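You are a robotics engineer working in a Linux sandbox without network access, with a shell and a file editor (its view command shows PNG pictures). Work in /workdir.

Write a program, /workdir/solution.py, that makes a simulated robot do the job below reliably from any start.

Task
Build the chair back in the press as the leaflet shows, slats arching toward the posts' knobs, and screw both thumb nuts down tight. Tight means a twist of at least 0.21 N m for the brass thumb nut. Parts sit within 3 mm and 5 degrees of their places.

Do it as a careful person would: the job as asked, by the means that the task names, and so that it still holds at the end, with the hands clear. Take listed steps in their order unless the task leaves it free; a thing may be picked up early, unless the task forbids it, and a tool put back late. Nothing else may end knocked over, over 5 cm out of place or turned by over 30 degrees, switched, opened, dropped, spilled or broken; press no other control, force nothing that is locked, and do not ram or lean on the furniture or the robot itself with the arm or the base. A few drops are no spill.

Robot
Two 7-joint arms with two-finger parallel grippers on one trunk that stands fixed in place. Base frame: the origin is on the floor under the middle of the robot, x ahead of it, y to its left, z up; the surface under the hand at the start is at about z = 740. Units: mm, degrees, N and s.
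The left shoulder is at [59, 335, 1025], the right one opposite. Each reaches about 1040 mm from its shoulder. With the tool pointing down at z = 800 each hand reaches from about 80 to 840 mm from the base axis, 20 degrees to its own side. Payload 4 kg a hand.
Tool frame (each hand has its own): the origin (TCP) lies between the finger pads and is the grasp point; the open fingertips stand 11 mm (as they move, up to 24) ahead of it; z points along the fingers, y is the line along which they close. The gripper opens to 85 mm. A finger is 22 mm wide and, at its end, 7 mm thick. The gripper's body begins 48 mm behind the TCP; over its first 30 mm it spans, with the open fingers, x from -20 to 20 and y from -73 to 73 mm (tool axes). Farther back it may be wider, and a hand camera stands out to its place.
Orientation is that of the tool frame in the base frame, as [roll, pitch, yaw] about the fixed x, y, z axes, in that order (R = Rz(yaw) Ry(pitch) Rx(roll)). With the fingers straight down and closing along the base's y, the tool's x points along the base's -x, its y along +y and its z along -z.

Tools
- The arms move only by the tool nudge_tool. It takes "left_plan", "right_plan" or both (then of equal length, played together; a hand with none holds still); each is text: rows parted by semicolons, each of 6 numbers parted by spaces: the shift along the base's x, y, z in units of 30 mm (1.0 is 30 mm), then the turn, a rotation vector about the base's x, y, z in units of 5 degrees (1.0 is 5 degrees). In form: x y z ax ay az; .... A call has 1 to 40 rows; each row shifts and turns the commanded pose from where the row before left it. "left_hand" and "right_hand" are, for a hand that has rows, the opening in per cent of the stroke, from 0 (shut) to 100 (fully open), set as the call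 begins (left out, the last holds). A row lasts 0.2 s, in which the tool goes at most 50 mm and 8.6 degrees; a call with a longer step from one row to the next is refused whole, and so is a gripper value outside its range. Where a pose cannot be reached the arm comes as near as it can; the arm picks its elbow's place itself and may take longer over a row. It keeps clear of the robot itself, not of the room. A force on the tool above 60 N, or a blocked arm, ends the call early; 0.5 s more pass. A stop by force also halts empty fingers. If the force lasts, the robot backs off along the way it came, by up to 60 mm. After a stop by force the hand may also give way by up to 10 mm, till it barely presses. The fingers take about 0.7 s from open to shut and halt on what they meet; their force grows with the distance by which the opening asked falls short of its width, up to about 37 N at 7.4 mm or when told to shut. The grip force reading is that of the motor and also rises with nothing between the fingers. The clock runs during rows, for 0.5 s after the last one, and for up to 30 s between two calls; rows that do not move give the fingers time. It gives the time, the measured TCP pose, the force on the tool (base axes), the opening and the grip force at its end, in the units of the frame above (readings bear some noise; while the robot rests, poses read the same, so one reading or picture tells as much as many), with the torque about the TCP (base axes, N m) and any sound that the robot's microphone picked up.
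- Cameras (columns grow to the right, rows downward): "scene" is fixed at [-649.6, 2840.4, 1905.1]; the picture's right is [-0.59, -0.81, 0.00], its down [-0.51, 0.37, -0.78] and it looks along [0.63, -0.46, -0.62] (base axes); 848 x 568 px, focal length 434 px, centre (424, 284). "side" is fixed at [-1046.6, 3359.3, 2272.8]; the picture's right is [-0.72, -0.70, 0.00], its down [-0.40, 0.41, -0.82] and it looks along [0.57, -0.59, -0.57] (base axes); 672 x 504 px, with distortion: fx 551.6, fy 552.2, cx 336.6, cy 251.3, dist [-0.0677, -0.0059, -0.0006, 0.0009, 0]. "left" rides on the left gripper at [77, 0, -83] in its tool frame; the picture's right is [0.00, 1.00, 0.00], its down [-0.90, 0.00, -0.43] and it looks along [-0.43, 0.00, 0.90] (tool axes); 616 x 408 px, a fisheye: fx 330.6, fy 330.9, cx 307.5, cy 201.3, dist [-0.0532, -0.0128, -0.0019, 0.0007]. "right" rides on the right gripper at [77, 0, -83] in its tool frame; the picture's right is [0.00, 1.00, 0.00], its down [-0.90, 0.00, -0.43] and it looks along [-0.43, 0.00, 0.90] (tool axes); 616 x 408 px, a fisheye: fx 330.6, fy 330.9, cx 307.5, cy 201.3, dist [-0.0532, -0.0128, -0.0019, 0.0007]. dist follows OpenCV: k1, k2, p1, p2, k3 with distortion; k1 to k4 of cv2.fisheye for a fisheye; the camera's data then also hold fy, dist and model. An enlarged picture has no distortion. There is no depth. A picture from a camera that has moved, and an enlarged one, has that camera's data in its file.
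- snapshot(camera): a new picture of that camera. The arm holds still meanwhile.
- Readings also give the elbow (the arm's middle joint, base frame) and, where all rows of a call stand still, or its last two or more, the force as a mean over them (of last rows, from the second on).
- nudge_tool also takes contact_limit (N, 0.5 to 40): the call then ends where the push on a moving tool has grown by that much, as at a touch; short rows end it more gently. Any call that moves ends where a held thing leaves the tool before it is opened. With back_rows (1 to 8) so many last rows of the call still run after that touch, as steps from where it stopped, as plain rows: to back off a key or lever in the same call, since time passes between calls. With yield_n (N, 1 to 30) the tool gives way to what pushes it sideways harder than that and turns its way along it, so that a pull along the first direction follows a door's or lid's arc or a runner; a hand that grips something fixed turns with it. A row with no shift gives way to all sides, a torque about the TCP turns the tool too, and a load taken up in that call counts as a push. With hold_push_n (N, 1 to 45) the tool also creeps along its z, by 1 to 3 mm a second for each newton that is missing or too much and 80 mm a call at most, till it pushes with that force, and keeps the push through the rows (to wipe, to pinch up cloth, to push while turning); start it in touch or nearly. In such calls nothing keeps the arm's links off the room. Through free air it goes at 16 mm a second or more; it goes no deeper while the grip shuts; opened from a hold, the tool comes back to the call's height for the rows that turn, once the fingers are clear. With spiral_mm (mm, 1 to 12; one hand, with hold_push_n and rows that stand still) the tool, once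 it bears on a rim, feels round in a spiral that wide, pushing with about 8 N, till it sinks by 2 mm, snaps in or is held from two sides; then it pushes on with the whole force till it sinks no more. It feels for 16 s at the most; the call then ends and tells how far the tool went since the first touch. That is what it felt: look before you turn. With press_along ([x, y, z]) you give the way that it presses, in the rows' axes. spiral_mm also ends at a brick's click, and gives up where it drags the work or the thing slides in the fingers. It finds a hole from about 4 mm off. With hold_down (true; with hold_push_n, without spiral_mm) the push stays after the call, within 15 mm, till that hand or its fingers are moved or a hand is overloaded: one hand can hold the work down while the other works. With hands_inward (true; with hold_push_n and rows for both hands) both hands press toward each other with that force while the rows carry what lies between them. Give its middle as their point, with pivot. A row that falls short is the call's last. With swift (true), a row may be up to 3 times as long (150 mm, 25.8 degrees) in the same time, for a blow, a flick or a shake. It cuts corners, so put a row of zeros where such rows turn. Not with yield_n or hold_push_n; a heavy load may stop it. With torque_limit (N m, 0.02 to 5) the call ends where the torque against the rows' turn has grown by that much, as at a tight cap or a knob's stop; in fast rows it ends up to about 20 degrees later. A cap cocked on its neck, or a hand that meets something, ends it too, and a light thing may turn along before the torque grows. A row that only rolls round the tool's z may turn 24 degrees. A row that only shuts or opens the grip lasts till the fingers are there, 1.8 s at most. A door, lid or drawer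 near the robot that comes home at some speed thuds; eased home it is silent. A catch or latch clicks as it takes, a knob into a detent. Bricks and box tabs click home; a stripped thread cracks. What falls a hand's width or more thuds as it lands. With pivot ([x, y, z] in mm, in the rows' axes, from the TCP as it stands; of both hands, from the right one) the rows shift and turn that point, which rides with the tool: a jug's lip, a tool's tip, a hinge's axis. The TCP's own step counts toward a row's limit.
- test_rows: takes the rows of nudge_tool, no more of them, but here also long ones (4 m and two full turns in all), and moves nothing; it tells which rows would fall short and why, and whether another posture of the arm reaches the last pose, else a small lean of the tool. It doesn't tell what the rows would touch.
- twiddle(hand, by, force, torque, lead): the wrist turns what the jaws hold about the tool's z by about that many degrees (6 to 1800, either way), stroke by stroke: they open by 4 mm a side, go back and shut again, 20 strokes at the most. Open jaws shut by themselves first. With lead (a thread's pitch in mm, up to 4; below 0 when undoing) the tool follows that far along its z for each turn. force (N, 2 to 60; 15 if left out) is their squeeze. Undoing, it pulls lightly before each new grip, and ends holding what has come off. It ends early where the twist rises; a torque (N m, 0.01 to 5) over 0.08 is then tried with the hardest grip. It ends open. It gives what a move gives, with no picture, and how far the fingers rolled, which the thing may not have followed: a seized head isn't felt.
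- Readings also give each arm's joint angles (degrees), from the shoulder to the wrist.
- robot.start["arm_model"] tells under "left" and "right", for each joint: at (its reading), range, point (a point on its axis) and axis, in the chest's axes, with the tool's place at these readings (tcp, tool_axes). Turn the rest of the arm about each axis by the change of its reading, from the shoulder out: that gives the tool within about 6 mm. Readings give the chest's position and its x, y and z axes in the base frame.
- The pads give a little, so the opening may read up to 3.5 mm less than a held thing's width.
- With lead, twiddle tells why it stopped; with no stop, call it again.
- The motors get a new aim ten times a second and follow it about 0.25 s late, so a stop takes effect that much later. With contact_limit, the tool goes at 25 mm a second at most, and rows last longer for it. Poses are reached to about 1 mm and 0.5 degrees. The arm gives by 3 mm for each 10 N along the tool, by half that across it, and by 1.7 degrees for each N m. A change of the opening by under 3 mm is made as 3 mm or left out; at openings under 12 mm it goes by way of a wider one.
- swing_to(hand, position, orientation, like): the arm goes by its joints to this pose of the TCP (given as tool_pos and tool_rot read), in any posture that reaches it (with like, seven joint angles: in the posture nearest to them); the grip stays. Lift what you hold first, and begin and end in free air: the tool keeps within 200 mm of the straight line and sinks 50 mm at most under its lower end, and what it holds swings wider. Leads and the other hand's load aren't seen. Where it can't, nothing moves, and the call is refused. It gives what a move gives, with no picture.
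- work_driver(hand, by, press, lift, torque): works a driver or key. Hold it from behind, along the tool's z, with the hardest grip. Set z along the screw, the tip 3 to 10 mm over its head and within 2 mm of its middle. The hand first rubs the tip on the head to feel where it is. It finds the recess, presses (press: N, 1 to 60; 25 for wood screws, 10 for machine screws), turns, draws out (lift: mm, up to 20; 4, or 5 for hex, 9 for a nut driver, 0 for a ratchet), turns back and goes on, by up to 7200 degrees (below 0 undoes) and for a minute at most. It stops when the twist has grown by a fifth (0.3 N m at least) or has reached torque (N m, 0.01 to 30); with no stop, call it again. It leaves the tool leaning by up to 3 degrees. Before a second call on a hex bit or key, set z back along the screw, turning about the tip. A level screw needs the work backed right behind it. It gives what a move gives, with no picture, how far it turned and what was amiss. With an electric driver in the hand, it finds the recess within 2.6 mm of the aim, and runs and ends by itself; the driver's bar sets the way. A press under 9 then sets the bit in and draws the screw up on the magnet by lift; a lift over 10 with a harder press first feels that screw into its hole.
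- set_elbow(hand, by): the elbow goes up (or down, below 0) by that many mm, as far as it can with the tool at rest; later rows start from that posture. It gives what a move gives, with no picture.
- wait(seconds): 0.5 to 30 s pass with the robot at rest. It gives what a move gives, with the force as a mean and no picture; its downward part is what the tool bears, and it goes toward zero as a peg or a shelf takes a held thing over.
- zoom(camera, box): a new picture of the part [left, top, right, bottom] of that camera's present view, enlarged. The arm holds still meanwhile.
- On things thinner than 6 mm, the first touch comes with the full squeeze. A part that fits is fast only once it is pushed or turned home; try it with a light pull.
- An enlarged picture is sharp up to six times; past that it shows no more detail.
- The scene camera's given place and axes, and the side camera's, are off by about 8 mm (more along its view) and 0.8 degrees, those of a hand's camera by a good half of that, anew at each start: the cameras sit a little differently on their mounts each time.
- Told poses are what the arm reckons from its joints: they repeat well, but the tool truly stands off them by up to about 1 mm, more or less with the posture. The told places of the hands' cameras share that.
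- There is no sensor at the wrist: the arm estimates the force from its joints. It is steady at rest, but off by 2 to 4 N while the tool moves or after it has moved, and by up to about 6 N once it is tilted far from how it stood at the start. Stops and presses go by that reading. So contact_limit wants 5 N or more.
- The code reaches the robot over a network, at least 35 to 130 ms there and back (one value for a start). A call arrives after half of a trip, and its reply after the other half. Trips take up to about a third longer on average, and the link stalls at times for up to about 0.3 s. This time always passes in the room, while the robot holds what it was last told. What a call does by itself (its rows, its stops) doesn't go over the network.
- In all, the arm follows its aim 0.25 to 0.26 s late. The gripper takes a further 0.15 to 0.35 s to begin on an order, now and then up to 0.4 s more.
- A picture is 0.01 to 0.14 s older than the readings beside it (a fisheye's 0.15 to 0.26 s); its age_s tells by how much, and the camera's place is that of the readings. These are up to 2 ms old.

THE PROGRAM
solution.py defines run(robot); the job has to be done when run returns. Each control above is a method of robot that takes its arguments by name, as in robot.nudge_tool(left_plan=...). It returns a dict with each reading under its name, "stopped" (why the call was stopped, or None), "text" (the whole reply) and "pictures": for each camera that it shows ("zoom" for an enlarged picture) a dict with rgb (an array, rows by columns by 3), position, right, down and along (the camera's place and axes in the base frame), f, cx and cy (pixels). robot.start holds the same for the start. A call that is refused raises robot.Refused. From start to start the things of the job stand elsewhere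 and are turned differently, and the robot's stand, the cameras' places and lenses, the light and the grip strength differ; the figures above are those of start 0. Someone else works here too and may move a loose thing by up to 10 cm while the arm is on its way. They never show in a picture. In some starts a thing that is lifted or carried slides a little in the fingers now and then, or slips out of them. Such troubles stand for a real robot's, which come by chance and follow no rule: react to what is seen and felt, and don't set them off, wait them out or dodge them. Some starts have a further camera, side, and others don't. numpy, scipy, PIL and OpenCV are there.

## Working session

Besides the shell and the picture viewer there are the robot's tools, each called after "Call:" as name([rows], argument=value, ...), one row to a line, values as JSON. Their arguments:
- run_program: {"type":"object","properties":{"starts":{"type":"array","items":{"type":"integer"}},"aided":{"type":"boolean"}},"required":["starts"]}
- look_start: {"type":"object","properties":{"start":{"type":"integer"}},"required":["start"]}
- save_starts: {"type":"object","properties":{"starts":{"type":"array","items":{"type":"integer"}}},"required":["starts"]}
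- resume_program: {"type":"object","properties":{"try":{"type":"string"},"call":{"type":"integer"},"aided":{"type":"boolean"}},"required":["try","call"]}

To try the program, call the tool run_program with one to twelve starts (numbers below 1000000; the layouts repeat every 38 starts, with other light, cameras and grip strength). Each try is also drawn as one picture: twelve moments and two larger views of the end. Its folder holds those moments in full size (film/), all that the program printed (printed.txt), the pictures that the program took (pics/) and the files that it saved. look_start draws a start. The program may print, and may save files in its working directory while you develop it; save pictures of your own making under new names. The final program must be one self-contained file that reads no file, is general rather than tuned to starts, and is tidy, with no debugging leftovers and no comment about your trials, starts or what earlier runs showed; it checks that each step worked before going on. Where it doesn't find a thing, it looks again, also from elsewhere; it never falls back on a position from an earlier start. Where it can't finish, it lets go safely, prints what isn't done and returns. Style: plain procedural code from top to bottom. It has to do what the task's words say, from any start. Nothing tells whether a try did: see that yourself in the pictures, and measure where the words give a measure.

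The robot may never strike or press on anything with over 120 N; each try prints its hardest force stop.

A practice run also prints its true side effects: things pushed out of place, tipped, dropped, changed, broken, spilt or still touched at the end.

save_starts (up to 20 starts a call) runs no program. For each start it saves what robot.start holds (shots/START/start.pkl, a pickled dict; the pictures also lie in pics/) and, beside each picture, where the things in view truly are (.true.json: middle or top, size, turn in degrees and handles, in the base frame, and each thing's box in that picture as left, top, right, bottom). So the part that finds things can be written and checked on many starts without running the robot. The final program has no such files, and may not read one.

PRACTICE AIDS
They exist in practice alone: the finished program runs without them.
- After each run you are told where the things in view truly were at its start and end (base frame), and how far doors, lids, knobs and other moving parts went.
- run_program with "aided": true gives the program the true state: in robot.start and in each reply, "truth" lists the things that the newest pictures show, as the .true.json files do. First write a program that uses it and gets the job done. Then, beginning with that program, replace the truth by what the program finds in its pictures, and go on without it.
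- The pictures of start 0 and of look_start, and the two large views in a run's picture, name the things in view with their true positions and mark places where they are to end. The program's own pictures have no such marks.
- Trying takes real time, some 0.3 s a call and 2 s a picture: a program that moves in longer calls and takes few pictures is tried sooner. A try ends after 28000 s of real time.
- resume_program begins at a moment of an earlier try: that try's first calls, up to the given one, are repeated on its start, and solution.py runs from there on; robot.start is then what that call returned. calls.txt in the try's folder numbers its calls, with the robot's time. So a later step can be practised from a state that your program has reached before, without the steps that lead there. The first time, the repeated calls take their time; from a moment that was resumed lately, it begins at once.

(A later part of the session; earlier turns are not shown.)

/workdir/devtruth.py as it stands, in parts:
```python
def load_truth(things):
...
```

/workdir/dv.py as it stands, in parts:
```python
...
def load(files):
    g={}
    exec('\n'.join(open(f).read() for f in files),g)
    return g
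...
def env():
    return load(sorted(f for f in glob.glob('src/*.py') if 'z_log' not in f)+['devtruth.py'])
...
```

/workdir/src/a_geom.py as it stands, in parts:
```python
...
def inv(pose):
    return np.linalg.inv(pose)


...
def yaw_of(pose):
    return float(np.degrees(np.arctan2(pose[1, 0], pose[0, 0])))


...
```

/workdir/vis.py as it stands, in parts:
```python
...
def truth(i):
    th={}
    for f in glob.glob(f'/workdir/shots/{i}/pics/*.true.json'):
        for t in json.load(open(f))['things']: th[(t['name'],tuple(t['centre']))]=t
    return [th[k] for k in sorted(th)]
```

```bash
cd /workdir && cat exp2.py exp3.py e5.py e6.py e7.py e8.py; cat dv.py vis.py cal1.py det1.py; ls runs runs/026_start1
```

```text
import sys
def zoom(h, P, span, name):
    T=tool(h); c=apply(inv(T),P)-(77,0,-83); c=np.array([[0,1,0],[-0.9027,0,-0.4302],[-0.4302,0,0.9027]])@c
    r = np.hypot(c[0], c[1]); t = np.arctan2(r, c[2]); td = t*(1-0.0532*t**2-0.0128*t**4-0.0019*t**6+0.0007*t**8)
    u,v=307.5+330.6*td*c[0]/max(r,1e-9), 201.3+330.9*td*c[1]/max(r,1e-9); s=max(330*span/size(c)/2,30)
    try: r=call('zoom',camera=h,box=[int(max(0,u-s)), int(max(0,v-s)), int(min(615,u+s)), int(min(407,v+s))])
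    except NOW['robot'].Refused: return
    p=r['pictures']['zoom']; p['tool']=T; p['truth']=r.get('truth'); p['hand']=h; p['other']=tool(OTHER[h]); keep(name,p)
P=shift(603.05,9.36,740)
def blk(x0,x1,y0,y1,z0,z1): return (P@shift((x0+x1)/2,(y0+y1)/2,(z0+z1)/2),np.array([x1-x0,y1-y0,z1-z0])/2)
ROOM=[blk(-330,500,-600,1500,-100,0),blk(-1500,1500,-700,-490,-700,1500),blk(100,300,-300,150,0,275),blk(-40,40,-270,270,0,20),blk(-4,4,236,244,0,248),blk(-4,4,-244,-236,0,248),blk(-300,300,520,1200,0,330)]
EXTRA=[blk(-165,-30,360,455,0,150),blk(-14,14,-214,200,0,220)]
def grasp(at,heading,pitch,floor,w):
    g=aim(at,heading,pitch)@shift(z=12-fingertip(w))
    low=g[2,3]-fingertip(w)*np.cos(np.radians(pitch))-11*np.sin(np.radians(pitch))
    return shift(z=max(0,floor-low))@g
def goto(h,path,w,extra=True):
    c,q=best_posture(h,path,w,ROOM); print('cost',round(c,2),None if q is None else q.round())
    travel(h,q,ROOM+EXTRA)
def pick(h,T,G,w,balls,lift=60):
    g=T@G; goto(h,[g@shift(z=-70),g,shift(z=lift)@g],w+14); grip(h,w+14)
    move(h,[g],100); grip(h,0); LOAD[h]=np.c_[apply(inv(G),np.array(balls,float)[:,:3]),np.array(balls)[:,3]]
    move(h,[shift(z=lift)@g],100)
def hover(h,T,G,w,z,zz=50):
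    g=T@G; goto(h,[shift(z=zz)@g,g],w+10); move(h,[shift(z=z)@g],80); return g
def release(h,w):
    grip(h,w+10); LOAD[h]=np.zeros((0,4)); move(h,[AIM[h]@shift(z=-70)],100)
def view(h,pts,toward,d):
    c,q=viewpoint(h,np.array(pts,float),np.array(toward,float),d,ROOM+EXTRA); print('view',c,q.round()); travel(h,q,ROOM+EXTRA)
LOW=P@shift(0,-7,42)@turn(z=-90); UPP=P@shift(0,-7,180)@turn(z=-90)@turn(x=180)
def step1():
    grip('left',85); goto('left',[aim((400,330,1080),0,30)],85)
    G=grasp((-8,0,0),180,0,-12,28); balls=[(x,0,0,18) for x in range(-195,200,30)]
    pick('right',shift(361,-34,754)@turn(z=-92),G,28,balls)
    g=hover('right',LOW,G,28,25); move('right',[shift(z=-2)@g],25,contact_limit=8); release('right',28)
    grip('right',85); view('right',[(603,190,800),(603,-150,800),(603,190,920),(603,-150,920)],(-1,-1,1),380)
def stick(kind,k):
    if kind=='rung': T=shift(450+55*k,454,818); hx=(-167,-107.5,-48)[k]; G=grasp((0,0,58),0,25,0,10); w=10; to=LOW@shift(hx,0,69)@turn(z=90)
    else:
        T=shift(451+55*k,388.5,818)@turn(z=-90); hx=(18,78,138)[k]; to=LOW@shift(hx,0,69)
        G,w=[(grasp((0,0,62),90,45,0,25),25),(grasp((0,0,58),0,30,0,6),6),(grasp((0,0,66),90,60,0,25),25)][k]
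    pick('left',T,G,w,[(0,0,z,14) for z in (-58,-35,-10,15)],50)
    g=hover('left',to,G,w,18)
    zoom('right',apply(to,(0,0,-55)),70,f'{kind}{k}_obs'); zoom('left',apply(to,(0,0,-55)),70,f'{kind}{k}_own')
    move('left',[shift(z=-2)@g],25,contact_limit=7)
    release('left',w)
    zoom('right',apply(to,(0,0,0)),200,f'{kind}{k}_done'); tr(kind)
def run(robot):
    NOW.update(robot.start,robot=robot)
    for h in HANDS: AIM[h]=tool(h); LENS[h]={'mount':inv(tool(h))@as_shot(robot.start['pictures'][h],h)['told']}
    step1()
    for k in range(3): stick('rung',k)
    for k in range(3): stick('slat',k)
    goto('left',[aim((400,330,1080),0,30)],85); grip('left',85)
    view('left',[(603,190,920),(603,-150,920)],(0,.3,1),300); zoom('left',(603,20,920),200,'tops_a')
    view('left',[(603,190,920),(603,-150,920)],(-1,.5,1),300); zoom('left',(603,110,900),200,'tops_b'); zoom('left',(603,-80,900),200,'tops_c'); tr('rung','slat','post')
def zoom(h, P, span, name):
    T=tool(h); c=apply(inv(T@LENS[h]['mount']),P)
    r = np.hypot(c[0], c[1]); t = np.arctan2(r, c[2]); td = t*(1-0.0532*t**2-0.0128*t**4-0.0019*t**6+0.0007*t**8)
    u,v=307.5+330.6*td*c[0]/max(r,1e-9), 201.3+330.9*td*c[1]/max(r,1e-9); s=max(330*span/size(c)/2,30)
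    try: r=call('zoom',camera=h,box=[int(max(0,u-s)), int(max(0,v-s)), int(min(615,u+s)), int(min(407,v+s))])
    except NOW['robot'].Refused: return
    p=r['pictures']['zoom']; p['tool']=T; p['truth']=r.get('truth'); p['hand']=h; p['other']=tool(OTHER[h]); keep(name,p)
def park(h):
    s=1 if h=='left' else -1
    travel(h,best_posture(h,[aim((330,470 if s>0 else -340,1130),15 if s>0 else 0,15)],85,blocks_but(),[])[1],blocks_but())
def goto(h,path,w,name):
    c,q=best_posture(h,path,w,blocks_but(name))
    if q is None:
        park(OTHER[h]); c,q=best_posture(h,path,w,blocks_but(name))
    travel(h,q,blocks_but() if not len(LOAD[h]) else blocks_but(name))
def view(h,pts,toward,d,others=None):
    if opening(h)<80: grip(h,85)
    c,q=viewpoint(h,np.array(pts,float),np.array(toward,float),d,blocks_but(),others); print('view',c)
    if q is None: park(h)
    else: travel(h,q,blocks_but())
def take(name,goal,lift,drop,hands=HANDS,watch=None):
    b=choose_grasp(name,[(goal,0)],lift,drop,hands); h=b['hand']; print('==',name,h,b['cost'],b['width'])
    goto(h,pick_path(b['pick'],lift),b['pick width'],name)
    move(h,[b['pick']],100,width=b['pick width']) if opening(h)<b['pick width']+5 and opening(h)>b['pick width']-5 else (grip(h,b['pick width']),move(h,[b['pick']],100))
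    grip(h,0); balls=part_of(name)['balls']; LOAD[h]=np.c_[apply(inv(b['pick'])@THINGS[name],balls[:,:3]),balls[:,3]]
    move(h,[shift(z=lift)@b['pick']],100); del THINGS[name]
    if watch is not None:
        q=best_posture(h,place_path(b['place'],drop),b['place width'],blocks_but(name),[])[1]
        view(OTHER[h],watch,(-1,.7 if h=='right' else -.7,.7),330,[joints(h),q])
    goto(h,place_path(b['place'],drop),b['place width'],name)
    return b,h
def let_go(name,goal,b):
    h=b['hand']; grip(h,b['place width']); LOAD[h]=np.zeros((0,4)); move(h,[AIM[h]@shift(z=-70)],100); THINGS[name]=goal
def simple(name,lift,drop,near,watch=None,over=2,limit=8):
    goal=GOALS[name]; b,h=take(name,goal,lift,drop,watch=watch)
    move(h,[shift(z=near)@b['place']],80)
    move(h,[shift(z=-over)@b['place']],25,contact_limit=limit)
    let_go(name,goal,b)
GOALS={}
def setup(robot,done=()):
    NOW.update(START,robot=robot); NOW.update(robot.start)
    for h in HANDS: AIM[h]=tool(h); LENS[h]={'mount':inv(shift(77,0,-83))}; m=np.eye(4); m[:3,:3]=np.array([[0,1,0],[-0.9027,0,-0.4302],[-0.4302,0,0.9027]]).T; m[:3,3]=(77,0,-83); LENS[h]['mount']=m
    THINGS.update(load_truth(TRUTH)); THINGS['press']=shift(603.05,9.36,740); GOALS.update(goals_of())
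    for n in done: THINGS[n]=GOALS[n]
def run(robot):
    setup(robot,['post lower','rung 0','rung 1','rung 2','slat 0','slat 1','slat 2','post upper','saddle 0','saddle 1','bar 0'])
    P=THINGS['press']
    THINGS['washer 0']=P@shift(0,RODS[0],227.5)
    for k in ():
        name='washer %d'%k; goal=P@shift(0,RODS[k],238)
        b,h=take(name,goal,40,45)
        move(h,[shift(z=17)@b['place']],60,rest=1)
        zoom(h,(603,9.36+RODS[k],990),70,'w%d_a'%k)
        move(h,[b['place']],25,contact_limit=6,rest=1)
        zoom(h,(603,9.36+RODS[k],975),70,'w%d_b'%k)
        let_go(name,P@shift(0,RODS[k],227.5),b); tr('washer')
    PARTS['nut']['grasps']=PARTS['nut']['grasps'][:1]
    name='nut 0'; goal=P@shift(0,RODS[0],248+7.5)
    b,h=take(name,goal,40,30)
    move(h,[shift(z=6)@b['place']],60,rest=1)
    zoom(h,(603,9.36+RODS[0],990),70,'n_a')
    move(h,[shift(z=-6)@b['place']],10,contact_limit=6,rest=1)
    zoom(h,(603,9.36+RODS[0],990),70,'n_b'); tr('nut')
    call('twiddle',hand=h,by=360,lead=1.25,torque=0.25)
    zoom(h,(603,9.36+RODS[0],990),70,'n_c'); tr('nut')
    call('twiddle',hand=h,by=720,lead=1.25,torque=0.25)
    zoom(h,(603,9.36+RODS[0],990),70,'n_d'); tr('nut')
def run(robot):
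    setup(robot,['post lower','rung 0','rung 1','rung 2','slat 0','slat 1','slat 2','post upper','saddle 0','saddle 1','bar 0'])
    P=THINGS['press']; h='right'
    def roll(by,step,dz=0,**o):
        n=int(round(abs(by)/step)); row='0 0 %.5f 0 0 %.5f'%(dz/n/30,-by/n/5)
        call('nudge_tool',right_plan=';'.join([row]*n+['0 0 0 0 0 0']*2),**o)
    hard=0
    for k in range(4):
        grip(h,0)
        for j in range(12):
            roll(15,5,-1.25/24)
            if abs(NOW['right_ft_torque'][2])>0.3 or hard:
                hard+=1; zoom(h,(603,9.36+RODS[0],990),70,'n_%02d'%hard); tr('brass')
            if hard>9: return
        grip(h,42); roll(-180,20)
def run(robot):
    setup(robot,['post lower','rung 0','rung 1','rung 2','slat 0','slat 1','slat 2','post upper','saddle 0','saddle 1','bar 0'])
    P=THINGS['press']; h='right'
    THINGS['washer 0']=P@shift(0,RODS[0],227.5); THINGS['nut 0']=P@shift(0,RODS[0],237);THINGS['washer 1']=P@shift(0,RODS[1],227.5)
    R=(603,249.36,990); THINGS['nut 1']=shift(502,-372,747.5)@turn(z=-57)
    move(h,[shift(z=50)@AIM[h]],100)
    name='nut 1'; goal=P@shift(0,RODS[1],248+7.5-10)
    b,h=take(name,goal,40,40,('right',))
    if opening(h)<25: return
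    move(h,[shift(z=16)@b['place']],60,rest=1); zoom(h,R,70,'n_a')
    move(h,[shift(z=-4)@b['place']],10,contact_limit=6,rest=1); zoom(h,R,70,'n_b'); tr('brass')
    let_go(name,goal,b); zoom(h,R,70,'n_c'); tr('brass'); park(h)
    h='left'
    def at(hd,z): return aim((603,249.36,z),hd,30)@shift(x=2.5,z=5-fingertip(31))
    z=984; hs=np.arange(45,-76,-10)
    goto(h,[at(45,z)@shift(z=-60)]+[at(a,z) for a in hs],42,name); grip(h,42); move(h,[at(45,z)],80)
    for k in range(15):
        grip(h,0); move(h,[at(a,z) for a in hs[1:]],rest=2)
        if k%3==0: zoom(h,R,70,'s_%02d'%k); tr('brass')
        grip(h,42); move(h,[at(a,z) for a in hs[::-1][1:]]); z-=1.25/3
def run(robot):
    setup(robot,['post lower','rung 0','rung 1','rung 2','slat 0','slat 1','slat 2','post upper','saddle 0','saddle 1','bar 0'])
    def at(hd,z,p=30,y=249.36): return aim((603,y,z),hd,p)@shift(x=5*np.sin(np.radians(p)),z=5-fingertip(31))
    def say(R): zoom(h,R,70,'s'); print('  SAY  ',[(t['name'][:9],t['centre'][2],t['yaw']) for t in NOW['truth'] if t['name'][:5] in('brass','press')])
    h='right'; R=(603,-230.64,990); z=977
    def row(s): return '0 0 0 0 0 %.4f'%(s/5)
    move(h,[at(a,z,0,R[1]) for a in (-120,-90,-60,-30,0,30,45)])
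    for w in (0,42,0):
        grip(h,w); out=[]
        for a in range(39,-52,-6):
            move(h,[at(a,z,0,R[1])]); out.append((a,round(yaw_of(tool(h))-a,1),NOW['right_ft_torque'][2],opening(h),NOW['right_grasp_force']))
        print('OUT',w,out,np.mean(out,axis=0).round(2)); say(R)
        grip(h,42); move(h,[at(a,z,0,R[1]) for a in (-30,0,30,45)])
    for t in (0.15,0.21,0.26,0.32):
        r=call('twiddle',hand=h,by=60,lead=1.25,torque=t,force=40); print('TW',t,r['stopped'],r['text'][-200:].split('\n')[-3:]); say(R)
import pickle,glob,sys,os
def load(files):
    g={}
    exec('\n'.join(open(f).read() for f in files),g)
    return g
def draw(g,shot,things,sc=1,others=(),gam=.8):
    import numpy as np,cv2
    im=(255*(shot['rgb'][...,::-1]/255.)**gam).astype(np.uint8)
    im=cv2.resize(im,None,fx=sc,fy=sc,interpolation=cv2.INTER_CUBIC)
    for k,(part,pose) in enumerate(things):
        idx=g['visible_edges'](part,pose,shot,[t for j,t in enumerate(things) if j!=k]+list(others))
        uv=(g['project'](shot,g['apply'](pose,part['points'][idx]))+.5)*sc-.5
        for u in uv: cv2.circle(im,(int(u[0]*16),int(u[1]*16)),int(12*max(1,sc*.6)),(255,0,0) if k%2==0 else (0,200,0),-1,cv2.LINE_AA,4)
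    return im
def sheet(ims,cols,name='v/a.png',sc=1):
    import numpy as np,cv2
    h=max(i.shape[0] for i in ims); w=max(i.shape[1] for i in ims)
    ims=[np.pad(i,((0,h-i.shape[0]),(0,w-i.shape[1]),(0,0))) for i in ims]
    while len(ims)%cols: ims.append(ims[0]*0)
    m=np.vstack([np.hstack(ims[i:i+cols]) for i in range(0,len(ims),cols)])
    if sc!=1: m=cv2.resize(m,None,fx=sc,fy=sc,interpolation=cv2.INTER_AREA)
    cv2.imwrite(name,m)
def env():
    return load(sorted(f for f in glob.glob('src/*.py') if 'z_log' not in f)+['devtruth.py'])
def retone(s):
    import numpy as np,cv2
    return dict(s,tone=np.log(cv2.GaussianBlur(s["rgb"].astype(np.float32), (0, 0), 0.6) + 25.0))
import numpy as np, cv2, pickle, json, glob
def proj(p, P):
    P=np.asarray(P,float)
    M=np.array([p['right'],p['down'],p['along']])
    c=(P-p['position'])@M.T
    if p.get('model')=='fisheye':
        r=np.hypot(c[...,0],c[...,1]); t=np.arctan2(r,c[...,2]); k=p['dist']
        td=t*(1+k[0]*t**2+k[1]*t**4+k[2]*t**6+k[3]*t**8); s=td/np.maximum(r,1e-9)
        return np.stack([p['cx']+p['f']*s*c[...,0],p['cy']+p['fy']*s*c[...,1]],-1)
    return np.stack([p['cx']+p['f']*c[...,0]/c[...,2],p['cy']+p['f']*c[...,1]/c[...,2]],-1)
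def ortho(p,x0,x1,y0,y1,z,res,grid=None):
    # rows: x descending, cols: y descending (as the robot sees it)
    xs=np.arange(x1,x0,-res); ys=np.arange(y1,y0,-res)
    X,Y=np.meshgrid(xs,ys,indexing='ij')
    uv=proj(p,np.stack([X,Y,np.full_like(X,z)],-1)).astype(np.float32)
    im=cv2.remap(np.ascontiguousarray(p['rgb']),uv[...,0],uv[...,1],cv2.INTER_CUBIC)
    if grid:
        for x in np.arange(np.ceil(x0/grid)*grid,x1,grid):
            r=int(round((x1-x)/res)); im[r:r+1,::4]=(255,0,0); cv2.putText(im,'%d'%x,(0,r),0,.4,(255,255,0),1)
        for y in np.arange(np.ceil(y0/grid)*grid,y1,grid):
            c=int(round((y1-y)/res)); im[::4,c:c+1]=(255,0,0); cv2.putText(im,'%d'%y,(c,10),0,.4,(255,255,0),1)
    return im
def truth(i):
    th={}
    for f in glob.glob(f'/workdir/shots/{i}/pics/*.true.json'):
        for t in json.load(open(f))['things']: th[(t['name'],tuple(t['centre']))]=t
    return [th[k] for k in sorted(th)]
from dv import *
import vis,time
g=env(); globals().update(g)
np.set_printoptions(precision=2,suppress=True,linewidth=170)
res={}
for i in (1,5,8,21,23,26):
    S=[retone(s) for s in pickle.load(open(f'runs/026_start{i}/shots.pkl','rb'))]; T=load_truth(vis.truth(i)); t=time.time()
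    for h in HANDS:
        MOUNT_ERROR[h]=np.zeros(6); s=[s for s in S if s['hand']==h and s['tag']=='start'][0]; LENS[h]=dict(s,mount=inv(s['tool'])@s['told'])
        centre_camera(h,[s],(9,9,14)); a=MOUNT_ERROR[h].copy()
        centre_camera(h,[s for s in S if s['hand']==h and s['tag']=='finger'],(2.5,2.5,4)); print(i,h,a[:3],MOUNT_ERROR[h][:3])
    W=[s for s in S if s['tag']!='finger']
    c=spot('press',W,(280,-600),(950,560),[],2); THINGS.clear(); THINGS['press']=c[0][1]
    st=calibrate([s for s in S if s['tag']=='finger'],W); print('  ',c[0][0],c[1][0],st[:12],gap(np.eye(4),THINGS['press'])[[0,1,5]],'slip',np.abs(st[15:]).max().round(2),time.time()-t)
    err=[]
    for n in T:
        if n.split()[0] in('post','bar','saddle','nut'):
            e=[]
            for s in W:
                p,f=fit(part_of(n),T[n],[s],on_table(4,1 if n[0] in 'pb' else 4))
                if len(f)>.8*{'p':400,'b':400,'s':90,'n':90}[n[0]] and f.mean()>.45: e.append(gap(T[n],p)[:2])
            if e: print('    ',n,len(e),np.mean(e,0),np.std(e,0))
    res[i]=(dict(MOUNT_ERROR),THINGS['press'])
pickle.dump(res,open('/tmp/cal.pkl','wb'))
from dv import *
import time,vis
g=load(['src/a_geom.py','src/b_arm.py','src/c_fit.py','src/d_look.py','src/e_parts.py','src/f_find.py','src/g_plan.py','devtruth.py']); globals().update(g)
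np.set_printoptions(precision=2,suppress=True,linewidth=170)
_,errs=pickle.load(open('/tmp/fing.pkl','rb'))
out={}
for i in range(int(sys.argv[1]),int(sys.argv[2])):
    st=pickle.load(open(f'shots/{i}/start.pkl','rb')); NOW.update(st); T=load_truth(vis.truth(i)); shots=[]
    for k,h in enumerate(HANDS): shots.append(as_shot(st['pictures'][h],h)); MOUNT_ERROR[h]=errs[2*i+k]
    t=time.time(); c=spot('press',shots,(280,-600),(950,560),[],3); P=c[0][1]
    P,f=fit(PARTS['press'],P,shots[:1],[(6,0,0,0,0,0),(0,8,0,0,0,0),(0,0,0,0,0,1.2)])
    line='%d press %.2f %.2f q%.2f %s |'%(i,c[0][0],c[1][0],f.mean(),gap(np.eye(4),P)[[0,1,5]].round(1)); known=[(PARTS['press'],P)]; out[i]=P
    for kind in ('rack','bar','post','rest','saddle','nut'):
        tr=[n for n in T if n.startswith(kind)]
        c=spot(kind,shots,P[:2,3]-(400,500),P[:2,3]+(130,560),known,len(tr)+1)
        line+=' '+kind+' '+' '.join('%.2f%s'%(s,'' if min(size((p[:2,3]-(T[n]@shift(x=-17 if kind=='post' else 0))[:2,3])) for n in tr)<12 else 'X') for s,p in c)
        known+=[(part_of(n),T[n]) for n in T if n.startswith(kind) or (kind=='rack' and n[:4] in('slat','rung'))]
    print(line,'%.1fs'%(time.time()-t),flush=True)
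pickle.dump(out,open('/tmp/press%s.pkl'%sys.argv[1],'wb'))
runs:
003_start0
004_start0
005_start0
006_start0
007_start0
008_start0
009_start0
010_start0
011_start0
012_start0
013_start0
014_start0
015_start0
016_start0
017_start0
018_start0
019_start0
020_start0
021_start0
022_start0
023_start0
024_start0
025_start0
026_start1
026_start21
026_start23
026_start26
026_start5
026_start8

runs/026_start1:
calls.txt
film
film.png
pics
printed.txt
shots.pkl
solution.py
```

View /workdir/start0/pics/000_right.png

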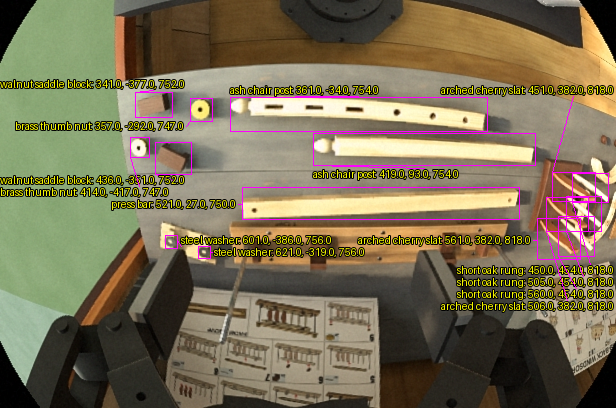

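View /workdir/start0/pics/000_left.png

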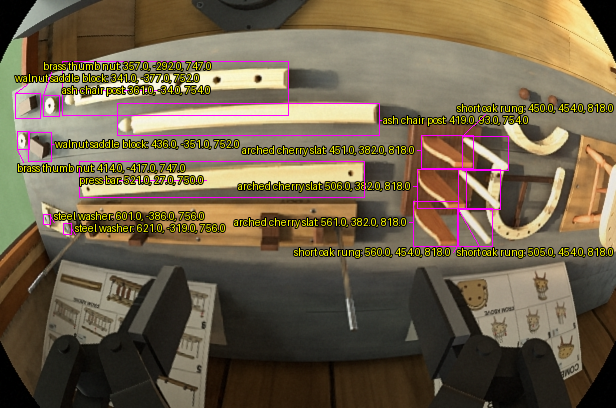

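```bash
cd /workdir && cat > tmp1.py <<'EOF'
from dv import *
import vis
g=env(); globals().update(g)
P={}
for f in glob.glob('/tmp/press*.pkl'): P.update(pickle.load(open(f,'rb')))
print(sorted(P))
for i in range(38):
    T=load_truth(vis.truth(i)); p=P.get(i)
    if p is None: continue
    s='%2d P(%d,%d,%.0f)'%(i,p[0,3],p[1,3],yaw_of(p))
    for n in ('post lower','post upper','bar 0','rack','rest','saddle 0','saddle 1','nut 0','nut 1'):
        if n in T:
            r=inv(p)@T[n]; s+=' %s(%d,%d%s)'%(n[0]+n[-1] if n[:4]!='post' else n[5],r[0,3],r[1,3],',%d'%yaw_of(r) if n[0] in 'pbr' else '')
    print(s)
EOF
python3 tmp1.py; cat runs/026_start1/calls.txt | head -30; grep -c . runs/026_start1/printed.txt
```

```text
[0, 1, 2, 3, 4, 5, 6, 7, 8, 9, 10, 11, 12, 13, 14, 15, 16, 17, 18, 19, 20, 21, 22, 23, 24, 25, 26, 27, 28, 29, 30, 31, 32, 33, 34, 35, 36, 37]
 0 P(603,10,0) l(-242,-44,-92) u(-184,82,-89) b0(-82,16,-88) rk(-97,410,-90) rt(6,-363,-107) s0(-263,-387) s1(-168,-361) n0(-247,-302) n1(-190,-427)
 1 P(799,-41,1) l(-238,-1,-90) u(-176,-56,-91) b0(-108,-45,-91) rk(-132,382,-105) rt(-26,-335,-103) s0(-276,-320) s1(-260,-242) n0(-297,-99) n1(-171,-366)
 2 P(702,7,0) l(-237,-47,94) u(-129,-29,-89) b0(-68,4,-91) rk(-194,360,-93) rt(-39,-373,-102) s0(-286,-380) s1(-230,-308) n0(-199,-422) n1(-133,-391)
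 3 P(698,10,-1) l(-245,36,-95) u(-175,-25,-90) b0(-119,-29,-89) rk(-177,370,-67) rt(-40,-371,-94) s0(-194,-365) s1(-193,-289) n0(-118,-358) n1(34,-403)
 4 P(753,-42,-0) l(-268,40,-87) u(-160,-5,-90) b0(-92,-13,-87) rk(-159,386,-119) rt(-27,-358,-97) s0(-126,-350) s1(122,-418) n0(-243,-426) n1(-157,-286)
 5 P(711,-36,-1) l(-243,-13,-90) u(-183,-12,-89) b0(-138,-6,-89) rk(-31,340,-87) rt(-33,-381,-72) s0(-242,-313) s1(-166,-325) n0(-71,29) n1(69,-420)
 6 P(650,-43,-0) l(-252,22,-84) u(-162,-23,-93) b0(-86,-2,-91) rk(-93,377,-68) rt(-44,-354,-87) s0(-287,-244) s1(-243,-375) n0(-221,-277) n1(-149,-349)
 7 P(747,7,0) l(-234,-30,-89) u(-164,-73,-85) b0(-77,-11,-90) rk(-64,398,-99) rt(6,-352,-88) s0(-193,-327) s1(-101,-325) n0(-285,-134) n1(78,-301)
 8 P(608,-91,0) l(-238,70,-88) u(-168,16,-89) b0(-99,-24,-86) rk(-91,387,-60) rt(-63,-362,-88) s0(-198,-314) s1(147,-407) n0(-272,-234) n1(-227,-392)
 9 P(654,-39,-0) l(-278,-43,-90) u(-174,43,-79) b0(-79,10,-88) rk(-52,358,-83) rt(-24,-368,-82) s0(-269,-328) s1(-182,-256) n0(-178,-412) n1(-114,-329)
10 P(650,14,-0) l(-260,41,91) u(-164,9,-89) b0(-86,-34,-95) rk(-173,362,-72) rt(-85,-374,-80) s0(-248,-247) s1(-207,-321) n0(-173,-394) n1(32,-320)
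11 P(753,7,-0) l(-223,28,-88) u(-142,30,-89) b0(-81,-30,-88) rk(-129,375,-83) rt(-36,-373,-77) s0(-220,-289) s1(-213,-397) n0(-288,-97) n1(-141,-264)
12 P(649,-39,0) l(-250,32,96) u(-163,35,-91) b0(-76,31,-95) rk(-87,409,-83) rt(-29,-349,-81) s0(-200,-329) s1(-170,-228) n0(-111,-374) n1(53,-362)
13 P(604,-44,-0) l(-251,2,83) u(-172,4,-89) b0(-93,22,84) rk(-25,383,-72) rt(-43,-365,-89) s0(-226,-329) s1(-126,-346) n0(-223,-395) n1(26,-365)
14 P(701,8,-0) l(-238,55,-83) u(-167,-29,-90) b0(-89,-8,-94) rk(-195,384,-88) rt(23,-377,-96) s0(-169,-286) s1(-66,-420) n0(-254,-364) n1(-225,-265)
15 P(752,-38,-1) l(-248,18,89) u(-180,-106,-95) b0(-110,-3,-89) rk(-172,383,-110) rt(-48,-342,-99) s0(-272,-405) s1(-195,-425) n0(-164,-361) n1(50,-285)
16 P(595,-34,1) l(-251,-27,-95) u(-173,23,-91) b0(-110,15,-89) rk(-77,365,-99) rt(15,-367,-113) s0(-152,-330) s1(-84,-340) n0(-282,-320) n1(-219,-381)
17 P(603,-38,-0) l(-249,-15,-82) u(-174,-28,-90) b0(-114,-31,-88) rk(-189,386,-81) rt(-44,-371,-89) s0(-177,-377) s1(-58,-77) n0(-109,-423) n1(30,-289)
18 P(754,-93,-0) l(-251,78,-87) u(-189,59,-92) b0(-97,-23,-96) rk(-125,354,-94) rt(-46,-381,-91) s0(-228,-270) s1(-180,-410) n0(-128,-331) n1(-116,-400)
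19 P(600,9,-0) l(-258,62,-84) u(-172,-7,-89) b0(-119,-69,-89) rk(-69,388,-123) rt(13,-374,-71) s0(-247,-230) s1(-131,-426) n0(-197,-385) n1(-145,-370)
20 P(749,9,1) l(-255,76,-89) u(-173,64,-94) b0(-107,-39,-89) rk(-117,377,-108) rt(-41,-356,-86) s0(-130,-386) s1(29,-396) n0(-215,-288) n1(-200,-373)
21 P(705,6,-0) l(-257,249,83) u(-175,-15,-88) b0(-100,-30,-95) rk(-23,376,-121) rt(-46,-366,-89) s0(-190,-396) s1(71,-267) n0(-201,-321) n1(-116,-403)
22 P(602,10,-1) l(-232,5,-88) u(-181,-38,-89) b0(-75,8,-91) rk(-170,364,-79) rt(-70,-333,-93) s0(-255,-385) s1(-244,-259) n0(-189,-362) n1(-163,-300)
23 P(745,-99,0) l(-247,88,-89) u(-163,71,-98) b0(-76,-16,-92) rk(-114,388,-112) rt(10,-364,-114) s0(-221,-340) s1(-128,-414) n0(-185,-402) n1(-169,-266)
24 P(598,4,-0) l(-245,-110,-86) u(-135,46,-89) b0(-76,-14,-92) rk(-35,368,-105) rt(9,-382,-91) s0(-258,-392) s1(-116,-322) n0(-196,-381) n1(-172,-212)
25 P(704,12,0) l(-238,36,-91) u(-153,-113,-79) b0(-61,-36,-91) rk(-184,380,-63) rt(-46,-372,-90) s0(-289,-57) s1(54,-291) n0(-277,-310) n1(-219,-423)
26 P(702,9,-1) l(-225,57,-87) u(-136,-50,-89) b0(-64,-24,-90) rk(-188,366,-77) rt(-72,-378,-95) s0(-237,-357) s1(-190,-270) n0(-242,-203) n1(-192,-423)
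27 P(701,-40,-0) l(-246,75,-97) u(-149,-34,-91) b0(-90,16,-90) rk(-88,396,-65) rt(44,-353,-80) s0(-212,-228) s1(-125,-285) n0(-177,-358) n1(-112,-375)
28 P(700,7,0) l(-248,-26,-85) u(-165,19,-91) b0(-110,6,-90) rk(-140,366,-75) rt(14,-341,-96) s0(-265,-320) s1(-184,-410) n0(-169,-333) n1(-56,-239)
29 P(604,-42,0) l(-246,-37,-86) u(-176,0,-87) b0(-113,-16,-89) rk(-179,402,-82) rt(-20,-351,-93) s0(-193,-312) s1(-114,-399) n0(-269,-385) n1(47,-350)
30 P(647,-42,-1) l(-259,-98,-88) u(-185,-1,-86) b0(-114,-39,-91) rk(-152,380,-108) rt(-29,-346,-90) s0(-229,-401) s1(-125,-378) n0(39,-418) n1(39,-308)
31 P(601,6,0) l(-251,53,-92) u(-177,-83,-88) b0(-99,-14,-87) rk(-175,370,-103) rt(6,-358,-72) s0(-270,-384) s1(-76,-347) n0(-193,-348) n1(88,-338)
32 P(650,-40,-0) l(-253,-80,-91) u(-190,-5,-89) b0(-110,-10,-92) rk(-135,376,-110) rt(-33,-349,-86) s0(-219,-384) s1(-175,-315) n0(-117,-376) n1(42,-403)
33 P(700,-94,-0) l(-254,5,-94) u(-158,32,-91) b0(-76,-27,-92) rk(-184,392,-90) rt(-42,-375,-88) s0(-228,-389) s1(-153,-355) n0(-244,-239) n1(31,-289)
34 P(701,5,-0) l(-239,15,-93) u(-179,-13,-89) b0(-103,-7,-93) rk(-192,348,-88) rt(-75,-348,-74) s0(-262,-370) s1(-175,-415) n0(-192,-338) n1(111,-413)
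35 P(697,11,-0) l(-254,-28,100) u(-155,-43,-89) b0(-87,40,-91) rk(-99,384,-88) rt(-87,-335,-70) s0(-275,-407) s1(51,-327) n0(-212,-312) n1(-195,-400)
36 P(651,8,-0) l(-260,102,-94) u(-183,35,-90) b0(-121,-39,-90) rk(-109,373,-57) rt(18,-385,-79) s0(-222,-419) s1(-192,-276) n0(-146,-368) n1(-56,-245)
37 P(704,8,-0) l(-248,81,-89) u(-191,-48,-89) b0(-99,-1,-95) rk(-126,407,-78) rt(-28,-367,-74) s0(-267,-173) s1(-224,-400) n0(-196,-325) n1(-126,-407)
1 0.6 s zoom
2 0.8 s zoom
3 0.9 s zoom
4 1.1 s zoom
5 3.8 s swing_to
6 4.6 s nudge_tool
7 4.8 s snapshot
8 6.3 s swing_to
9 7.1 s nudge_tool
10 7.2 s snapshot
11 10.1 s swing_to
12 10.9 s nudge_tool
13 11.1 s snapshot
14 13.2 s swing_to
15 14.0 s nudge_tool
16 14.2 s snapshot
17 15.9 s swing_to
18 16.8 s nudge_tool
19 16.9 s snapshot
19
```

```bash
cd /workdir && cat > tmp1.py <<'EOF'
from dv import *
import vis
g=env(); globals().update(g)
tl={}
for i in range(38):
    tt=vis.truth(i); T=load_truth(tt)
    for t in tt: tl.setdefault(t['name'],set()).add(round(t['tilt']))
    r=[(n[0]+n[-1],np.round((inv(T['rack'])@T[n])[:2,3]).astype(int).tolist(),round(yaw_of(inv(T['rack'])@T[n]))) for n in T if n[:4] in('slat','rung')]
    if i<4 or any(abs(x[2])>1 for x in r if x[0][0]=='s') or any(x[1][0]>0 for x in r if x[0][0]=='r'): print(i,r,[(np.round((inv(T['rest'])@T[n])[:2,3]).tolist()) for n in T if n[:4]=='wash'])
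print(tl)
print(vis.truth(0)[0])
EOF
python3 tmp1.py; python3 - <<'EOF'
import pickle
s=pickle.load(open('/workdir/runs/026_start1/shots.pkl','rb'))
for x in s: print(x['tag'],x['rgb'].shape,x['f'],x.get('age_s'))
EOF
```

```text
0 [('s0', [33, -55], 0), ('s1', [33, 0], 0), ('s2', [33, 55], 0), ('r0', [-33, -56], 0), ('r1', [-33, -1], 0), ('r2', [-33, 54], 0)] [[35.0, 0.0], [-35.0, -0.0]]
1 [('s0', [32, -55], 0), ('s1', [33, 0], 0), ('s2', [33, 56], 0), ('r0', [-33, -55], 0), ('r1', [-33, 0], 0), ('r2', [-32, 55], 0)] [[35.0, -0.0], [-35.0, 0.0]]
2 [('s0', [33, -55], 0), ('s1', [33, 0], 0), ('s2', [33, 55], 0), ('r0', [-32, -55], 0), ('r1', [-33, 0], 0), ('r2', [-33, 55], 0)] [[35.0, 0.0], [-35.0, -0.0]]
3 [('s0', [33, -55], 0), ('s1', [32, 0], 0), ('s2', [33, 55], 0), ('r0', [-33, -55], 0), ('r1', [-33, 0], 0), ('r2', [-33, 55], 0)] [[35.0, 0.0], [-35.0, -0.0]]
{'arched cherry slat': {0}, 'ash chair post': {0, 180}, 'brass thumb nut': {0}, 'press bar': {0}, 'short oak rung': {0}, 'steel washer': {0}, 'walnut saddle block': {0}, 'parts block': {0}, 'walnut hand knob': {0}, 'washer rest': {0}}
{'name': 'arched cherry slat', 'centre': [451.0, 382.0, 818.0], 'size': [38.0, 6.0, 138.0], 'yaw': -90.0, 'tilt': 0, 'foot_top_z': [749.0, 887.0], 'box': [421, 135, 473, 168]}
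start (408, 616, 3) 330.6 0.24
start (408, 616, 3) 330.6 0.2
finger (616, 616, 3) 812.9 0.245
finger (616, 616, 3) 809.6 0.251
finger (616, 616, 3) 967.6 0.202
finger (616, 616, 3) 947.6 0.209
view (408, 616, 3) 330.6 0.235
view (408, 616, 3) 330.6 0.211
view (408, 616, 3) 330.6 0.243
view (408, 616, 3) 330.6 0.203
view (408, 616, 3) 330.6 0.249
```

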